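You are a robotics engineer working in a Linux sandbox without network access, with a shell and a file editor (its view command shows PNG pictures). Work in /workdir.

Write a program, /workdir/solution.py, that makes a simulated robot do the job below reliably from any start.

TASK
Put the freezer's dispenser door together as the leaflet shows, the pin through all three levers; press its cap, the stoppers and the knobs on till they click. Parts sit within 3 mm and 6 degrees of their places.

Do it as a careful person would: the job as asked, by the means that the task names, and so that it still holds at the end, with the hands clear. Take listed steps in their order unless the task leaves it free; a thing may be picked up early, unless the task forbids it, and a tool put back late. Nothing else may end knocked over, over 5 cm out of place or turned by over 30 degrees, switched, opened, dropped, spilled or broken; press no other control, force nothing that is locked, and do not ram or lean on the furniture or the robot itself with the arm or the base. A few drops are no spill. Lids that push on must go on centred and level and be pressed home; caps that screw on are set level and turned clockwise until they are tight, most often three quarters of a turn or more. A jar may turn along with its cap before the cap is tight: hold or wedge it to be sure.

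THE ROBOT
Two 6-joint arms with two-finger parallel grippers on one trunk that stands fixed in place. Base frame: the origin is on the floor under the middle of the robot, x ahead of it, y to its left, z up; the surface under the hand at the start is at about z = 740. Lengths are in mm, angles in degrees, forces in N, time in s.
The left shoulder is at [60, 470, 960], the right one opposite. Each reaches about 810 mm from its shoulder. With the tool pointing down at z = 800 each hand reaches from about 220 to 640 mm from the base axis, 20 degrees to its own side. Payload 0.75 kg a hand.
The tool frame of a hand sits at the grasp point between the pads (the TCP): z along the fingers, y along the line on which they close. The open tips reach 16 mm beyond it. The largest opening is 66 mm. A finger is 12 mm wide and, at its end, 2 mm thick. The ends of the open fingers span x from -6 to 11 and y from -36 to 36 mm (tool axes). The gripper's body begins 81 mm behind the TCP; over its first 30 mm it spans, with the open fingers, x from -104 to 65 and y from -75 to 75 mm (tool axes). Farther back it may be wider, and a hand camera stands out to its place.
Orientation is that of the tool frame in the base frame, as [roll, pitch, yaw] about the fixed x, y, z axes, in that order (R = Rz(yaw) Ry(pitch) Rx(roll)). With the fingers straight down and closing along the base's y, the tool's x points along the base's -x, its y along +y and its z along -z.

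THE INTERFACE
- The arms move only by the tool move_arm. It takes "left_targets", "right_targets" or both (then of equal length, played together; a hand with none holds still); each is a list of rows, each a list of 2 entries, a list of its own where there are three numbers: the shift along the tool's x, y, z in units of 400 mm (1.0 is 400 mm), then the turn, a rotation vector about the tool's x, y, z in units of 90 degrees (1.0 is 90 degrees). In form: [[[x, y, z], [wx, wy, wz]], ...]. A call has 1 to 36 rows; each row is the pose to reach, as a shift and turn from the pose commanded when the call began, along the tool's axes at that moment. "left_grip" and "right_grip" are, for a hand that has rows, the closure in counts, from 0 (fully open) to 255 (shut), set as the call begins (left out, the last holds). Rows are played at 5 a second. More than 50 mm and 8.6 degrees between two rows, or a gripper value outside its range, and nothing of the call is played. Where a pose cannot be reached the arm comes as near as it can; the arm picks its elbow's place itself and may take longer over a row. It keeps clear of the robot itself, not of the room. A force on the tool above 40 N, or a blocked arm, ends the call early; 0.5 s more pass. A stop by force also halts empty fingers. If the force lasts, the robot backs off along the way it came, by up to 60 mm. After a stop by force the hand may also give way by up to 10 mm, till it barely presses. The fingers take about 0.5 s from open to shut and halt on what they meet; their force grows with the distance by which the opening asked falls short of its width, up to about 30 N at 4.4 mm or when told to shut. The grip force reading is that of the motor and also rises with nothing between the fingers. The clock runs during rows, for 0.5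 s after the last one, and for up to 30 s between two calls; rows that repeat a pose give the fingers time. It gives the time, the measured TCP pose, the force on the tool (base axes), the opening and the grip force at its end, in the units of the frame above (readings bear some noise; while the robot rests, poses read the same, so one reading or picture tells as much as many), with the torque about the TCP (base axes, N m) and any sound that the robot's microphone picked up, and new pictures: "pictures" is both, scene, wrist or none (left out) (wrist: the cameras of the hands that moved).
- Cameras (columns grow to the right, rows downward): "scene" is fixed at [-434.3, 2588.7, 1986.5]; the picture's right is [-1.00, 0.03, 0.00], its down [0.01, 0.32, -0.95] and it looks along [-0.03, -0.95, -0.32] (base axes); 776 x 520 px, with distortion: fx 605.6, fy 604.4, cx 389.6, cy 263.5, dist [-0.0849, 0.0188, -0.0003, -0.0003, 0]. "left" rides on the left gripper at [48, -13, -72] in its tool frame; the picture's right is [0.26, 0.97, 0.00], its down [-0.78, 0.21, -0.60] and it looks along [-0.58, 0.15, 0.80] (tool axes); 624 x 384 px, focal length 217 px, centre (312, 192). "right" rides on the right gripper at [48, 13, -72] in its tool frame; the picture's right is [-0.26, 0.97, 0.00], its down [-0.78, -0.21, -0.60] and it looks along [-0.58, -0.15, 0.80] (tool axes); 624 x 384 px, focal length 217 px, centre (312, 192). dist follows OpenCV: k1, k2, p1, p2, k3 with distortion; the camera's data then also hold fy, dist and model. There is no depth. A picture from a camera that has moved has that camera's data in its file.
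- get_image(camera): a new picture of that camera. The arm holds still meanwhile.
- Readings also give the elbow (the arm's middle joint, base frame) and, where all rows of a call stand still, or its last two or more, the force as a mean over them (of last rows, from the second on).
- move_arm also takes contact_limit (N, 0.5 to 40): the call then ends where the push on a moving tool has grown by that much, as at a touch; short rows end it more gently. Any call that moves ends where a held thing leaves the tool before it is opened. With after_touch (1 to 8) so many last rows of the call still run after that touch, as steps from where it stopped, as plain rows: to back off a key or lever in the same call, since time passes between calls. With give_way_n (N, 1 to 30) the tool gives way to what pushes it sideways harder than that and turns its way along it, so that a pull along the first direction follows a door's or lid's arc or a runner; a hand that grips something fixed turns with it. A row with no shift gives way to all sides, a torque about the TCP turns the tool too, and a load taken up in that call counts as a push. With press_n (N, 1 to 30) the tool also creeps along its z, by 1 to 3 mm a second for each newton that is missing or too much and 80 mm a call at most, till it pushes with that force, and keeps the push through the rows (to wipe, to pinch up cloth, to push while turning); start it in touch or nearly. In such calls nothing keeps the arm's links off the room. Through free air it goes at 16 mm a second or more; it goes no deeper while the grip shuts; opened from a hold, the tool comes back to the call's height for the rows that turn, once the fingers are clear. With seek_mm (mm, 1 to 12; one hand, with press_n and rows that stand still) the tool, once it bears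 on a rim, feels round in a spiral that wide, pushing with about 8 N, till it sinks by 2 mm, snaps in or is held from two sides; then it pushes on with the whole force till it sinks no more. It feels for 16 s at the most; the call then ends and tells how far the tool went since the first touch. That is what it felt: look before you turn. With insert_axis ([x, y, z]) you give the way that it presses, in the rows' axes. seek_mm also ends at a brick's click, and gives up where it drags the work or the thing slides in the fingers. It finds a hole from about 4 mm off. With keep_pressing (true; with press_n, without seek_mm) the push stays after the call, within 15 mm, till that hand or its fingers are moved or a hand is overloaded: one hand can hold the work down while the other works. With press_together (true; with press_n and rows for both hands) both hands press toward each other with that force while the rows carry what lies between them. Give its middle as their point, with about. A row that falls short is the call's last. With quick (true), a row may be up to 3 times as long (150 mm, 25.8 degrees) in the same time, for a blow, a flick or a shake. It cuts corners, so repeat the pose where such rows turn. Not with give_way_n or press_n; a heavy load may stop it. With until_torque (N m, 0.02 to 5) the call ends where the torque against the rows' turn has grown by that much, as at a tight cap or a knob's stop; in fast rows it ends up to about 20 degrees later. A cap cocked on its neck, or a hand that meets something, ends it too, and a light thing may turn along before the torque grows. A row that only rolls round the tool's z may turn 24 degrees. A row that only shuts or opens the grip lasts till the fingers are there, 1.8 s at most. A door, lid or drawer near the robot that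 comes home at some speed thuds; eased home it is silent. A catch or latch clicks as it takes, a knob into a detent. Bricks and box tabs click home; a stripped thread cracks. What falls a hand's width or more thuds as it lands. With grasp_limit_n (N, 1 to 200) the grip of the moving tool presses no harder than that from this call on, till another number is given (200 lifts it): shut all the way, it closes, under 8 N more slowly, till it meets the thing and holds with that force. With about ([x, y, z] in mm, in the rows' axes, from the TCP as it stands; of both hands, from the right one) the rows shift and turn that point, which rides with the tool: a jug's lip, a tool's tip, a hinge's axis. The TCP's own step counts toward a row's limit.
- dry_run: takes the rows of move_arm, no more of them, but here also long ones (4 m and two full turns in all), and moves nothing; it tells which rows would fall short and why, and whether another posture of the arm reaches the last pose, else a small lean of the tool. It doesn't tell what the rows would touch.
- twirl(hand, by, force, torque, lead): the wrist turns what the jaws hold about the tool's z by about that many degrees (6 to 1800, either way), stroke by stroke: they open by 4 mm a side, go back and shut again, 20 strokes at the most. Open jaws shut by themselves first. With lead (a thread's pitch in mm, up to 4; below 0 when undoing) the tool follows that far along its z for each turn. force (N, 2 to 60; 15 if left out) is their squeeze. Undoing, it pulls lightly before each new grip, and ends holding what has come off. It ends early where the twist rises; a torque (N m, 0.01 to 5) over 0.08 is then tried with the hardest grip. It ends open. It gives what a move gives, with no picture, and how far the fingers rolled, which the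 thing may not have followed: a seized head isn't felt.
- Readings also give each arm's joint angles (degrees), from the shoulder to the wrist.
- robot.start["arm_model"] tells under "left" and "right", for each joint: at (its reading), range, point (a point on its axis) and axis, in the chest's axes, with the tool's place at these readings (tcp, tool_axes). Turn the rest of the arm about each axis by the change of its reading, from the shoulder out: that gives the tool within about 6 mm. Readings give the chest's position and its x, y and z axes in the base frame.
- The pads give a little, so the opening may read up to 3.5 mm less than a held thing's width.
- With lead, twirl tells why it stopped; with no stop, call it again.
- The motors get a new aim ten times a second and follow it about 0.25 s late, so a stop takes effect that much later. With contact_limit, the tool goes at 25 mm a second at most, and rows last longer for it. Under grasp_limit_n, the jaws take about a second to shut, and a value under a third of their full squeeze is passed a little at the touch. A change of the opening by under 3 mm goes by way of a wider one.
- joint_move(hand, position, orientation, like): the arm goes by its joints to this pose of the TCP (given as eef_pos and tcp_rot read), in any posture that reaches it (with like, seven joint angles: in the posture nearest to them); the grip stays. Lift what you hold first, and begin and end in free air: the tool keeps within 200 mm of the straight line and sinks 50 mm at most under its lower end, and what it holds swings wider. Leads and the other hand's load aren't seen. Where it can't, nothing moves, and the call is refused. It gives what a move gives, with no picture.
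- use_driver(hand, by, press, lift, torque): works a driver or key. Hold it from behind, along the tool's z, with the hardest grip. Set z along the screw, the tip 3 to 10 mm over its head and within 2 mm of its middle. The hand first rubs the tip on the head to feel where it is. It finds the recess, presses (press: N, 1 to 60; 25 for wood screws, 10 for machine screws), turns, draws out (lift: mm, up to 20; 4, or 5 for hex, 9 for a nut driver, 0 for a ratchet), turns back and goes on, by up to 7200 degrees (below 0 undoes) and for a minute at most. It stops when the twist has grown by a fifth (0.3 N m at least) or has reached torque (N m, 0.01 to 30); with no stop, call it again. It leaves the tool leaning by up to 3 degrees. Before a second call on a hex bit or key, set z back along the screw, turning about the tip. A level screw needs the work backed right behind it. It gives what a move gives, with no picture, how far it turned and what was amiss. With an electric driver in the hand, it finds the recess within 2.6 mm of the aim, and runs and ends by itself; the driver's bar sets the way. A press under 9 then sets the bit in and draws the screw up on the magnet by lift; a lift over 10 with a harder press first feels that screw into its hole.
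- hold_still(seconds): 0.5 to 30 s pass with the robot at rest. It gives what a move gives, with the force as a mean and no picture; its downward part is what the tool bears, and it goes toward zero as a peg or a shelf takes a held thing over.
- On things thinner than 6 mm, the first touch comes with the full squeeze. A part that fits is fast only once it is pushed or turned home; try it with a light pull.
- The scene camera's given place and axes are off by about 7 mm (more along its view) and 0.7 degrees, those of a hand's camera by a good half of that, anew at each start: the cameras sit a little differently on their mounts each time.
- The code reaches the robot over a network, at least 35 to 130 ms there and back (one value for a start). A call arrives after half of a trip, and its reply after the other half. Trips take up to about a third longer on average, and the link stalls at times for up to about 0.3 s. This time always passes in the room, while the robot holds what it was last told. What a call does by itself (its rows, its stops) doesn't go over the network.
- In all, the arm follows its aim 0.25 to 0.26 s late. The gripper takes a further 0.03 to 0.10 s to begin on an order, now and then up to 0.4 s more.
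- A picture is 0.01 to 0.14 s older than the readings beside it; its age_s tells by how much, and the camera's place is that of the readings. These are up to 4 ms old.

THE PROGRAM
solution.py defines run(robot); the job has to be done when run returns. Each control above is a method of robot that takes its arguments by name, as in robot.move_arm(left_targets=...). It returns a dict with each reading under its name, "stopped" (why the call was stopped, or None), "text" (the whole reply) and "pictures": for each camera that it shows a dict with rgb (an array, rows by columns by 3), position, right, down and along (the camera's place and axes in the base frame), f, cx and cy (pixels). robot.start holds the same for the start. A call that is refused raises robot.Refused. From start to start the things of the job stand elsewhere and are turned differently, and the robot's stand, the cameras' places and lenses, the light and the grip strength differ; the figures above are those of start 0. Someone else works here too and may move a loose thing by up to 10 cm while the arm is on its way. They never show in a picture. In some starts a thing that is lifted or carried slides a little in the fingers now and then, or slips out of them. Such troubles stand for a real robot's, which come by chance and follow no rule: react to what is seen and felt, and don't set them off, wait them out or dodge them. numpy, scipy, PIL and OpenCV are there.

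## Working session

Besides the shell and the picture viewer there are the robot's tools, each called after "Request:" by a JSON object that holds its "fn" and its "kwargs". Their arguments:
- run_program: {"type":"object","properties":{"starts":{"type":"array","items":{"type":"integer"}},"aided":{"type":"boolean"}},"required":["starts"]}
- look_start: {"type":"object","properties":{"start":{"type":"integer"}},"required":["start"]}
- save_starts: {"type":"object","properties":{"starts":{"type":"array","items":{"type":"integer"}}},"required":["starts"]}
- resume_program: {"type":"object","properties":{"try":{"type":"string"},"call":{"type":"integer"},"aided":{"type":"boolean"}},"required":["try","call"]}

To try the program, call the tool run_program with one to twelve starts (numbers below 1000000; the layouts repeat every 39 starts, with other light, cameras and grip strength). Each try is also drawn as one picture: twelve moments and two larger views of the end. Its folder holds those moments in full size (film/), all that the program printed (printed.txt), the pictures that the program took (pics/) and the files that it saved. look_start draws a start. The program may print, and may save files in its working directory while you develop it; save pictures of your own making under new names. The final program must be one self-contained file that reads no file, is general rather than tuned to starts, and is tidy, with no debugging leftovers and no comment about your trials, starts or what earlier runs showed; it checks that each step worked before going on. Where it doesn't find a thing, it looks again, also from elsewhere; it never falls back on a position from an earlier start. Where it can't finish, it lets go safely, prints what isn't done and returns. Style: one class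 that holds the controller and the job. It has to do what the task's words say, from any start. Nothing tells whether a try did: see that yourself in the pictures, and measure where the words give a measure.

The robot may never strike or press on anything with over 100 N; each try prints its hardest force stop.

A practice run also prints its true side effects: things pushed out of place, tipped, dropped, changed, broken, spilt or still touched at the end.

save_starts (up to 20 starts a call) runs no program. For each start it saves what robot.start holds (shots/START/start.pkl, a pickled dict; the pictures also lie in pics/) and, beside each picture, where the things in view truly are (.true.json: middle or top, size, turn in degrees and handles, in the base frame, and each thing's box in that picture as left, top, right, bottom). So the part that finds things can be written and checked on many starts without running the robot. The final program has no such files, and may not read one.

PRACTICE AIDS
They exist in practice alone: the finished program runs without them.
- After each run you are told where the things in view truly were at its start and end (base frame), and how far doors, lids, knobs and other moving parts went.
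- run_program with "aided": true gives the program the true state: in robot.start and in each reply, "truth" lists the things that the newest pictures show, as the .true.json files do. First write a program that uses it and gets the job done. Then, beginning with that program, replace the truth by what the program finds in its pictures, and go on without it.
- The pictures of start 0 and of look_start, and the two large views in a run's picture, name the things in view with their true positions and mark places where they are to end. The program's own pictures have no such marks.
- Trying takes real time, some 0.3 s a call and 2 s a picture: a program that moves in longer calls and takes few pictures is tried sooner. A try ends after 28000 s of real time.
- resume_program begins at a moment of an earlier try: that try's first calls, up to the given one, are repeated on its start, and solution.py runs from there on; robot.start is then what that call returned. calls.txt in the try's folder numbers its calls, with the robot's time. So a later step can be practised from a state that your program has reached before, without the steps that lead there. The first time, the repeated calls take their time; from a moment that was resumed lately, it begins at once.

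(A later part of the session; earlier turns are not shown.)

View /workdir/m.png

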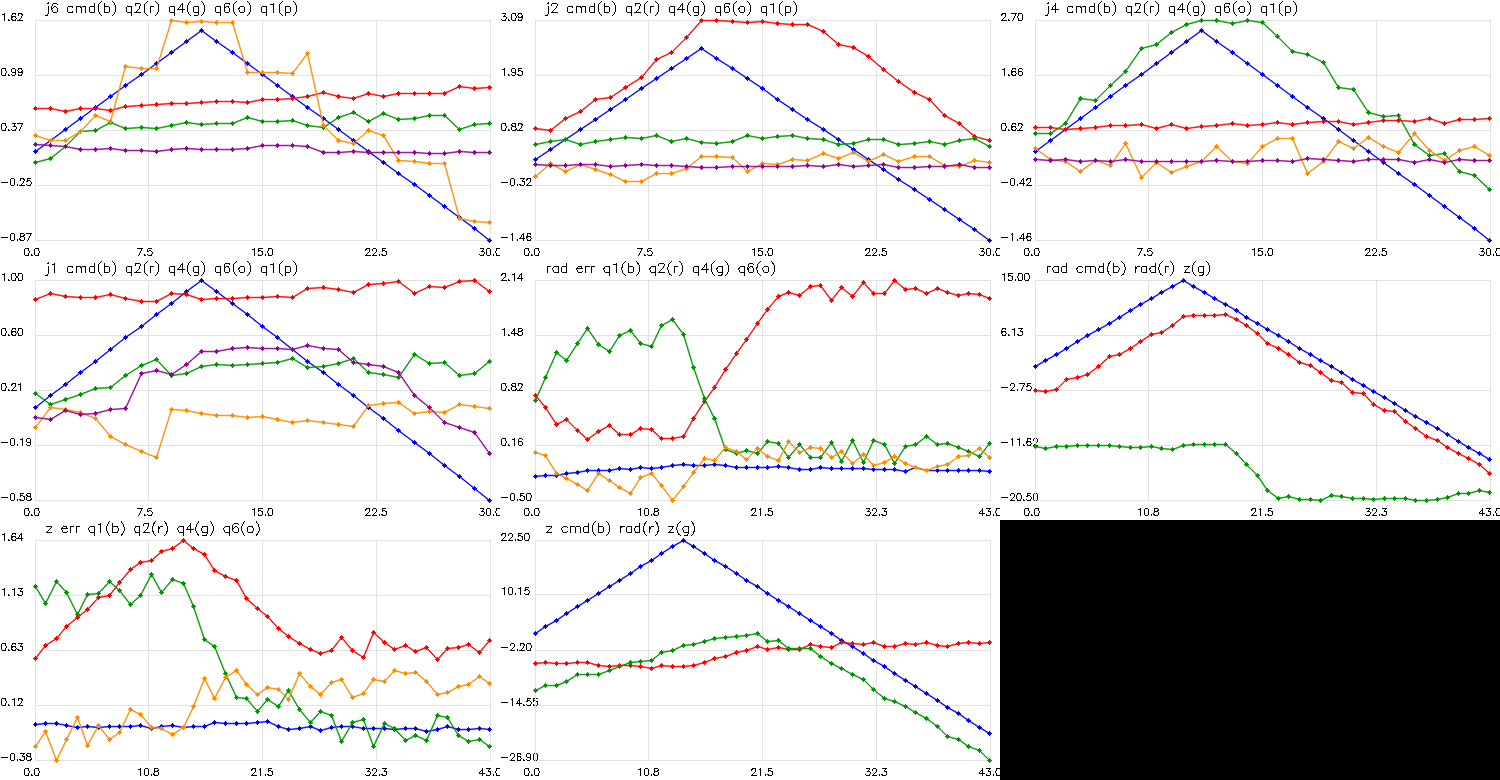

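```bash
cd /workdir && ls -la && cat lib.py && cat vis.py
```

```text
total 5988
drwxr-xr-x  8 agent agent    4096 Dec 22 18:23 .
drwxr-xr-x 22 root  root     4096 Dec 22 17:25 ..
drwxr-xr-x  2 agent agent    4096 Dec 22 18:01 __pycache__
-rw-r--r--  1 agent agent   86036 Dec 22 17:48 allp.pkl
-rw-r--r--  1 agent agent     762 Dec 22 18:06 ba0.pkl
-rw-r--r--  1 agent agent    2366 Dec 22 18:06 ba0.py
-rw-r--r--  1 agent agent     627 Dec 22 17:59 crop.py
-rw-r--r--  1 agent agent    3530 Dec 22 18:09 doorfit.pkl
-rw-r--r--  1 agent agent    3134 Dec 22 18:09 doorfit.py
-rw-r--r--  1 agent agent     247 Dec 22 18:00 dump.py
-rw-r--r--  1 agent agent    4051 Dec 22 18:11 fingerfit.py
-rw-r--r--  1 agent agent    1240 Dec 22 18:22 fr.py
-rw-r--r--  1 agent agent     851 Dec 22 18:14 kin0.py
-rw-r--r--  1 agent agent   32515 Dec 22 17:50 lay.png
-rw-r--r--  1 agent agent    1140 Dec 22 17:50 lay.py
-rw-r--r--  1 agent agent    3256 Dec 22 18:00 lib.py
-rw-r--r--  1 agent agent  214530 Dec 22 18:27 m.png
-rw-r--r--  1 agent agent 2860254 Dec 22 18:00 m0.png
-rw-r--r--  1 agent agent 2800752 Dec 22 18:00 m1.png
-rw-r--r--  1 agent agent    2831 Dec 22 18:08 mask_left.png
-rw-r--r--  1 agent agent    2906 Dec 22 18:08 mask_right.png
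-rw-r--r--  1 agent agent     524 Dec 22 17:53 mont.py
-rw-r--r--  1 agent agent    4454 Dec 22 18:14 partfit.py
drwxr-xr-x  2 agent agent    4096 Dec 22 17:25 pics
-rw-r--r--  1 agent agent     954 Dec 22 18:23 plot.py
drwxr-xr-x  9 agent agent    4096 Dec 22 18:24 runs
drwxr-xr-x 42 agent agent    4096 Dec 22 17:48 shots
-rw-r--r--  1 agent agent    1151 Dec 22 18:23 solution.py
drwxr-xr-x  3 agent agent    4096 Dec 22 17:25 start0
-rw-r--r--  1 agent agent    1137 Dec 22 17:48 tab.py
drwxr-xr-x  2 agent agent    4096 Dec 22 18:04 v
-rw-r--r--  1 agent agent   10681 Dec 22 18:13 vis.py
import numpy as np, cv2, pickle, json
from scipy.spatial.transform import Rotation as Rot
np.set_printoptions(suppress=True,linewidth=200,precision=2)
def rpy(a): return Rot.from_euler('xyz',a,degrees=True).as_matrix()
DOWN=np.diag([-1.,1,-1])
def Rz(a):
    c,s=np.cos(np.radians(a)),np.sin(np.radians(a)); return np.array([[c,-s,0],[s,c,0],[0,0,1.]])
def Ry(a):
    c,s=np.cos(np.radians(a)),np.sin(np.radians(a)); return np.array([[c,0,s],[0,1.,0],[-s,0,c]])
def Rx(a):
    c,s=np.cos(np.radians(a)),np.sin(np.radians(a)); return np.array([[1.,0,0],[0,c,-s],[0,s,c]])
SH={'left':np.array([60.,470,960]),'right':np.array([60.,-470,960])}
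SG={'left':-1,'right':1}
CAMP={'left':np.array([48.,-13,-72]),'right':np.array([48.,13,-72])}
def camR(h):
    s=SG[h]; r=np.array([-0.2588*s,0.9659,0]); a=np.array([-0.58,-0.155*s,0.80]); a-=r*(a@r); a/=np.linalg.norm(a)
    return np.array([r,np.cross(a,r),a]).T
def fk(h,q):
    R=Rz(SG[h]*q[0])@Ry(q[1]); e=SH[h]+R@np.array([59.55,0,300.]); R=R@Ry(q[3]); w=e+R@np.array([0,0,300.])
    R=R@Rz(SG[h]*q[4])@Ry(q[5])@Rz(SG[h]*q[6])
    return w+R[:,2]*199.7,R
def ik(h,p,R):
    w=np.asarray(p)-R[:,2]*199.7-SH[h]; az=np.degrees(np.arctan2(w[1],w[0])); r=np.hypot(w[0],w[1]); d=np.hypot(r,w[2])
    a,b=305.85,300.
    if d>603: return None
    e=np.degrees(np.arccos((d*d-a*a-b*b)/(2*a*b)))
    u=np.degrees(np.arctan2(r,w[2])-np.arccos((a*a+d*d-b*b)/(2*a*d)))
    q2=u-11.23; q4=e+11.23
    M=(Rz(az)@Ry(q2+q4)).T@R
    q6=np.degrees(np.arccos(M[2,2])); q5=np.degrees(np.arctan2(M[1,2],M[0,2])); q7=np.degrees(np.arctan2(M[2,1],-M[2,0]))
    return np.array([SG[h]*az,q2,0,q4,SG[h]*q5,q6,SG[h]*q7])
def ori(az,tilt,roll=0): return Rz(az)@Ry(-tilt)@DOWN@Rz(roll)
def azim(h,p): return np.degrees(np.arctan2(p[1]-SH[h][1],p[0]-SH[h][0]))
def campose(h,target,dist,R,uv=(312,192)):
    d=np.array([(uv[0]-312)/217.2,(uv[1]-192)/217.2,1]); d/=np.linalg.norm(d)
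    return np.array(target,float)-R@camR(h)@d*dist-R@CAMP[h]
class C:
    def __init__(s,robot):
        s.r=robot; s.last=robot.start
        s.cmd={h:(np.array(s.last[h+'_eef_pos']),rpy(s.last[h+'_tcp_rot'])) for h in ('left','right')}
        s.log=[]; s.verbose=False
    def go(s,h,p,R,pic='wrist',step=30,hold=2,grip=None,**k):
        p0,R0=s.cmd[h]; p=np.array(p,float)
        q=ik(h,p,R)
        if q is None: print('UNREACHABLE',h,p); return
        d=R0.T@(p-p0); w=Rot.from_matrix(R0.T@R).as_rotvec(degrees=True)
        n=int(min(34,max(1,np.ceil(np.linalg.norm(d)/step),np.ceil(np.linalg.norm(w)/7))))
        rows=[[list(d*(i/n)/400),list(w*(i/n)/90)] for i in range(1,n+1)]
        rows+=[rows[-1]]*hold
        if pic: k['pictures']=pic
        if grip is not None: k[h+'_grip']=grip
        r=s.r.move_arm(**{h+'_targets':rows},**k)
        s.cmd[h]=(p,R); s.last=r
        pm=np.array(r[h+'_eef_pos']); Rm=rpy(r[h+'_tcp_rot'])
        if s.verbose: print(len(s.log),h,p.round(1),'err',(pm-p).round(1),Rot.from_matrix(Rm@R.T).as_rotvec(degrees=True).round(1),r['stopped'],r[h+'_ft_force'],'dq',(np.array(r[h+'_joint angles'])-q).round(1),r[h+'_grip_width'],'OUT' if 'out of reach' in r['text'] else '')
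        r['hand']=h; r['cmd']=(p,R)
        s.log.append(r)
        return r
    def save(s): pickle.dump(s.log,open('log.pkl','wb'))
import numpy as np, cv2
from scipy.spatial.transform import Rotation as Rot
from lib import *
EYE=np.eye(3)
def unit(v):
    v=np.asarray(v,float); return v/(np.linalg.norm(v,axis=-1,keepdims=True)+1e-12)
def pose(p=(0,0,0),R=EYE):
    T=np.eye(4); T[:3,:3]=R; T[:3,3]=p; return T
def inv(T): return pose(-T[:3,:3].T@T[:3,3],T[:3,:3].T)
def app(T,P): return np.asarray(P,float)@T[:3,:3].T+T[:3,3]
def turn(w): return Rot.from_rotvec(w,degrees=True).as_matrix()
def angle(R): return Rot.from_matrix(R).as_rotvec(degrees=True)
def step(d): return pose(d[:3],turn(d[3:]))
def delta(T): return np.r_[T[:3,3],angle(T[:3,:3])]

class Shape:
    """Edges as samples (point, tangent, outward normal, cos of half arc, radius, crease, polarity, weight), solids for hiding."""
    def __init__(s):
        s.rows=[]; s.boxes=[]; s.cyls=[]
    def add(s,P,T,N,arc,rad,crease,pol,w):
        n=len(P); b=lambda v,k: np.broadcast_to(np.asarray(v,float).reshape(-1,k),(n,k))
        s.rows.append(np.hstack([P,b(T,3),b(N,3),b(arc,1),b(rad,1),b(crease,1),b(pol,1),b(w,1)]))
    def line(s,a,b,N,rad=0,crease=False,pol=0,w=1,n=None,arc=.7):
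        a,b=np.array(a,float),np.array(b,float); n=n or max(2,int(np.linalg.norm(b-a)/3))
        s.add(a+np.outer((np.arange(n)+.5)/n,b-a),unit(b-a),unit(N),arc,rad,crease,pol,w)
    def ring(s,c,ax,r,up,rad=0,crease=False,pol=0,w=1,n=32,span=(0,360),out=1):
        a=np.radians(span[0]+(span[1]-span[0])*(np.arange(n)+.5)/n)
        e=np.outer(np.cos(a),EYE[(ax+1)%3])+np.outer(np.sin(a),EYE[(ax+2)%3])
        s.add(np.array(c,float)+e*(r-rad*out)-EYE[ax]*up*rad,np.cross(EYE[ax],e),unit(e*out+EYE[ax]*up),.7,rad,crease,pol,w)
    def side(s,c,ax,r0,r1,h0,h1,pol=0,w=1,n=None):
        n=n or max(2,int(abs(h1-h0)/1.5)); t=(np.arange(n)+.5)/n
        P=np.array(c,float)+np.outer(h0+t*(h1-h0),EYE[ax])
        for sg in (1,-1): s.add(P,EYE[ax]*sg,EYE[ax]*(r0-r1)/(h1-h0),-2,r0+t*(r1-r0),0,pol,w)
    def box(s,lo,hi,rad=0,crease=False,pol=0,w=1,edges=True,skip=(),n=None):
        lo,hi=np.minimum(lo,hi).astype(float),np.maximum(lo,hi).astype(float); s.boxes.append((lo,hi,rad))
        if not edges: return
        for k in range(3):
            i,j=(k+1)%3,(k+2)%3
            for u in (-1,1):
                for v in (-1,1):
                    if (i,u) in skip or (j,v) in skip: continue
                    a=lo+rad; a[i]=hi[i]-rad if u>0 else a[i]; a[j]=hi[j]-rad if v>0 else a[j]; b=a.copy(); b[k]=hi[k]-rad
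                    s.line(a,b,EYE[i]*u+EYE[j]*v,rad,crease,pol,w,n=n and n[k])
    def lathe(s,prof,c=(0,0,0),gap=1.5,pol=0,counts=None):
        """prof: (r, z) from the bottom's rim to the top's rim."""
        Q=np.array([(0,prof[0][1])]+list(prof)+[(0,prof[-1][1])],float); d=unit(np.diff(Q,axis=0)); n=d[:,::-1]*[1,-1]
        for j in range(1,len(Q)-1):
            (r,z),(r1,z1)=Q[j],Q[j+1]
            if z1-z>2.5: s.side(c,2,r,r1,z,z1,pol,n=counts or max(2,int((z1-z)/gap)))
            if z1>z: s.cyl(c,2,min(r,r1),z-.36,z1+.36)
            if d[j-1,0]*d[j,1]-d[j-1,1]*d[j,0]>.02:
                m=unit(n[j-1]+n[j]); a=np.radians((np.arange(32)+.5)*360/32); e=np.c_[np.cos(a),np.sin(a),0*a]
                s.add(np.array(c)+e*r+[0,0,z],np.cross(EYE[2],e),e*m[0]+EYE[2]*m[1],m@n[j],0,m@n[j]<.8,pol,min(1,r/7))
    def cyl(s,c,ax,r,h0,h1): s.cyls.append((np.array(c,float),ax,r,min(h0,h1),max(h0,h1)))
    def done(s):
        s.E=np.vstack(s.rows) if s.rows else np.zeros((0,14)); return s
    def outline(s,eye):
        E=s.E; P,T,N,arc,rad,crease=E[:,:3],E[:,3:6],E[:,6:9],E[:,9],E[:,10],E[:,11]>0
        v=eye-P; vp=v-T*(v*T).sum(1)[:,None]; d=np.linalg.norm(vp,axis=1)+1e-9; vp=vp/d[:,None]
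        m=np.cross(T,vp); tube=arc<-1
        m[~tube]*=np.sign((m*N).sum(1))[~tube,None]
        c=np.clip((rad-np.where(tube,(N*v).sum(1),0))/d,-1,1)
        n=m*np.sqrt(1-c*c)[:,None]+vp*c[:,None]
        sil=tube|((n*N).sum(1)>arc)
        front=crease&~sil&((vp*N).sum(1)>0)
        X=P+np.where(front[:,None],N,n)*rad[:,None]
        return X,T,np.where(front[:,None],N,n),sil|front,front
    def hides(s,eye,X,margin=.35):
        D=X-eye; D=np.where(np.abs(D)<1e-6,1e-6,D); hit=np.zeros(len(X),bool)
        for lo,hi,rad in s.boxes:
            m=margin+rad*.35; a,b=(lo+m-eye)/D,(hi-m-eye)/D
            t0,t1=np.minimum(a,b).max(1),np.maximum(a,b).min(1)
            hit|=(t0<t1)&(t0<1)&(t1>0)
        for c,k,r,h0,h1 in s.cyls:
            o=eye-c; ij=[(k+1)%3,(k+2)%3]; A=(D[:,ij]**2).sum(1); B=D[:,ij]@o[ij]; q=B*B-A*(o[ij]@o[ij]-(r-margin)**2)
            w=np.sqrt(np.maximum(q,0)); a,b=(h0+margin-o[k])/D[:,k],(h1-margin-o[k])/D[:,k]
            t0,t1=np.maximum((-B-w)/A,np.minimum(a,b)),np.minimum((-B+w)/A,np.maximum(a,b))
            hit|=(q>0)&(t0<t1)&(t0<1)&(t1>0)
        return hit

class View:
    def __init__(s,pic,mask=None):
        s.rgb=pic['rgb']; s.f=pic['f']; s.c=np.array([pic['cx'],pic['cy']])-.5
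        s.given=pose(pic['position'],Rot.from_matrix(np.array([pic['right'],pic['down'],pic['along']]).T).as_matrix())
        s.T=s.given.copy(); s.mask=mask
        s.img=cv2.GaussianBlur(s.rgb.astype(np.float32),(0,0),.7)
        s.gx=cv2.Sobel(s.img,-1,1,0,ksize=1)/2; s.gy=cv2.Sobel(s.img,-1,0,1,ksize=1)/2
    def px(s,Xc): return Xc[...,:2]/np.maximum(Xc[...,2:],1e-3)*s.f+s.c
    def rays(s,uv):
        uv=np.asarray(uv,float); return np.concatenate([(uv-s.c)/s.f,np.ones(uv.shape[:-1]+(1,))],-1)
    def free(s,uv,m=2):
        h,w=s.rgb.shape[:2]; ok=(uv[:,0]>m)&(uv[:,0]<w-1-m)&(uv[:,1]>m)&(uv[:,1]<h-1-m)
        if s.mask is not None: ok[ok]=~s.mask[uv[ok,1].round().astype(int),uv[ok,0].round().astype(int)]
        return ok
    def visible(s,shape,T,others=()):
        """T: shape -> camera. Returns indices, points, pixels, image normals, polarities."""
        eye=inv(T)[:3,3]; X,Tn,N,ok,front=shape.outline(eye); Xc=app(T,X); uv=s.px(Xc)
        ok&=(Xc[:,2]>15)&s.free(uv); i=np.flatnonzero(ok); i=i[~shape.hides(eye,X[i])]
        for o,To in others:
            Ti=inv(To); i=i[~o.hides(Ti[:3,3],app(Ti,Xc[i]),-.3)]
        t=s.px(Xc[i]+Tn[i]@T[:3,:3].T*.1)-uv[i]; scale=np.linalg.norm(t,axis=1)*10; n=unit(t)[:,::-1]*[1,-1]
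        n*=np.where(((s.px(Xc[i]+N[i]@T[:3,:3].T*.1)-uv[i])*n).sum(1)<0,-1,1)[:,None]
        return i,X[i],uv[i],n,np.where(front[i],0,shape.E[i,12]),shape.E[i,13]*np.minimum(1,scale)
    def peaks(s,uv,n,pol,reach,K=4):
        o=np.arange(-reach-.5,reach+.6,.5); M=(uv[:,None]+o[None,:,None]*n[:,None]).astype(np.float32)
        f=lambda a: cv2.remap(a,M[...,0],M[...,1],cv2.INTER_CUBIC,borderMode=cv2.BORDER_REPLICATE)
        gx,gy,lum=f(s.gx),f(s.gy),f(s.img).mean(2)
        gn=gx*n[:,0,None,None]+gy*n[:,1,None,None]; gt=np.linalg.norm(gy*n[:,0,None,None]-gx*n[:,1,None,None],axis=2)
        g=np.linalg.norm(gn,axis=2); a,b,c=g[:,:-2],g[:,1:-1],g[:,2:]
        st=np.maximum(b-1.5*gt[:,1:-1]-1,0)/(lum[:,1:-1]*.5+25)
        st*=(b>=a)&(b>c)&(gn.sum(2)[:,1:-1]*pol[:,None]>=0); st=st/(st+.12)
        at=o[1:-1]+.25*(a-c)/np.minimum(a-2*b+c,-1e-6)
        k=np.argsort(-st,1)[:,:K]
        return np.take_along_axis(at,k,1).clip(-reach-1,reach+1),np.take_along_axis(st,k,1)
def match(off,at,st,sig):
    e=at-off[:,None]; w=st*np.exp(-e*e/(2*sig*sig)); W=w.sum(1)
    return (w*e).sum(1)/(W+1e-9),W/(W+.25)
def draw(view,items,sc=2,box=None):
    im=cv2.resize(view.rgb[:,:,::-1],None,fx=sc,fy=sc,interpolation=cv2.INTER_CUBIC)
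    im=(255*(im/255.)**.75).astype(np.uint8)
    for k,(sh,T) in enumerate(items):
        i,X,uv,n,pol,w=view.visible(sh,T,[o for j,o in enumerate(items) if j!=k])
        for p in uv: cv2.circle(im,tuple(((p+.5)*sc*16-8).astype(int)),12,[(0,255,0),(0,0,255),(0,255,255),(255,0,255)][k%4],-1,cv2.LINE_AA,4)
    im=cv2.rotate(im,cv2.ROTATE_180)
    return im if box is None else im[box[1]*sc:box[3]*sc,box[0]*sc:box[2]*sc]
def tile(ims,cols,name='m.png'):
    H=max(i.shape[0] for i in ims); W=max(i.shape[1] for i in ims)
    ims=[np.pad(i,((0,H-i.shape[0]),(0,W-i.shape[1]),(0,0))) for i in ims]
    while len(ims)%cols: ims.append(ims[0]*0)
    cv2.imwrite(name,np.vstack([np.hstack(ims[i:i+cols]) for i in range(0,len(ims),cols)]))

def bundle(build,P,free,views,Ts,sigs=(3,2,1.5,1,.7,.7),prior=None,psig=3.,quiet=False,eps=.05):
    """Fits shape parameters and one pose per view."""
    P=dict(P); Ts=[T.copy() for T in Ts]; P0=dict(P); T0=[T.copy() for T in Ts]; m=len(free); N=m+6*len(views)
    for sig in sigs:
        for it in range(3):
            sh=build(P); alt=[build({**P,k:P[k]+eps}) for k in free]
            H=np.zeros((N,N)); g=np.zeros(N); stat=[]
            for j,(v,T) in enumerate(zip(views,Ts)):
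                i,X,uv,n,pol,w0=v.visible(sh,T)
                if len(i)<5: continue
                at,st=v.peaks(uv,n,pol,int(2.5*sig+1)); e,w=match(np.zeros(len(i)),at,st,sig); w=w*w0
                eye=inv(T)[:3,3]; J=np.zeros((len(i),N))
                for k,a in enumerate(alt): J[:,k]=np.clip(((v.px(app(T,a.outline(eye)[0][i]))-uv)*n).sum(1)/eps,-10,10)
                for k in range(6): J[:,m+6*j+k]=((v.px(app(T@step(np.eye(6)[k]*.01),X))-uv)*n).sum(1)/.01
                H+=J.T@(J*w[:,None]); g+=J.T@(w*e); stat.append((len(i),round(float(w.sum()/w0.sum()),2),round(float(np.sqrt((w*e*e).sum()/w.sum())),2)))
            pw=np.r_[np.full(m,1/psig**2),np.tile(prior if prior is not None else [.01]*6,len(views))]
            x0=np.r_[[P0[k]-P[k] for k in free],np.concatenate([delta(inv(T)@t0) for T,t0 in zip(Ts,T0)])]
            d=np.linalg.solve(H+np.diag(pw),g+pw*x0)
            for k,x in zip(free,d): P[k]+=x
            Ts=[T@step(d[m+6*j:][:6]) for j,T in enumerate(Ts)]
    if not quiet: print(stat)
    return P,Ts

def shift_search(v,shape,T,reach=40,others=()):
    """Best image shift of the outline; returns the pose turned about the camera so that it is shifted so."""
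    i,X,uv,n,pol,w=v.visible(shape,T,others)
    if not hasattr(v,'ori'):
        v.ori=[]; lum=v.img.mean(2)*.5+25
        for a in np.radians(np.arange(8)*22.5):
            c,s=np.cos(a),np.sin(a); g=np.maximum(np.linalg.norm(v.gx*c+v.gy*s,axis=2)-1.5*np.linalg.norm(v.gy*c-v.gx*s,axis=2)-1,0)/lum
            g=(g/(g+.12)).astype(np.float32)
            if v.mask is not None: g[v.mask]=0
            v.ori.append(np.pad(cv2.GaussianBlur(cv2.dilate(g,np.ones((3,3))),(0,0),1),100))
    k=np.round(np.degrees(np.arctan2(n[:,1],n[:,0]))/22.5).astype(int)%8; S=0
    for (x,y),b,ww in zip(uv.round().astype(int)+100,k,w): S=S+ww*v.ori[b][y-reach:y+reach+1,x-reach:x+reach+1]
    y,x=np.unravel_index(S.argmax(),S.shape); c=uv.mean(0)
    a,b=unit(v.rays(c)),unit(v.rays(c+[x-reach,y-reach]))
    return pose((0,0,0),Rot.from_rotvec(np.cross(a,b)).as_matrix())@T,S.max()/w.sum()
```

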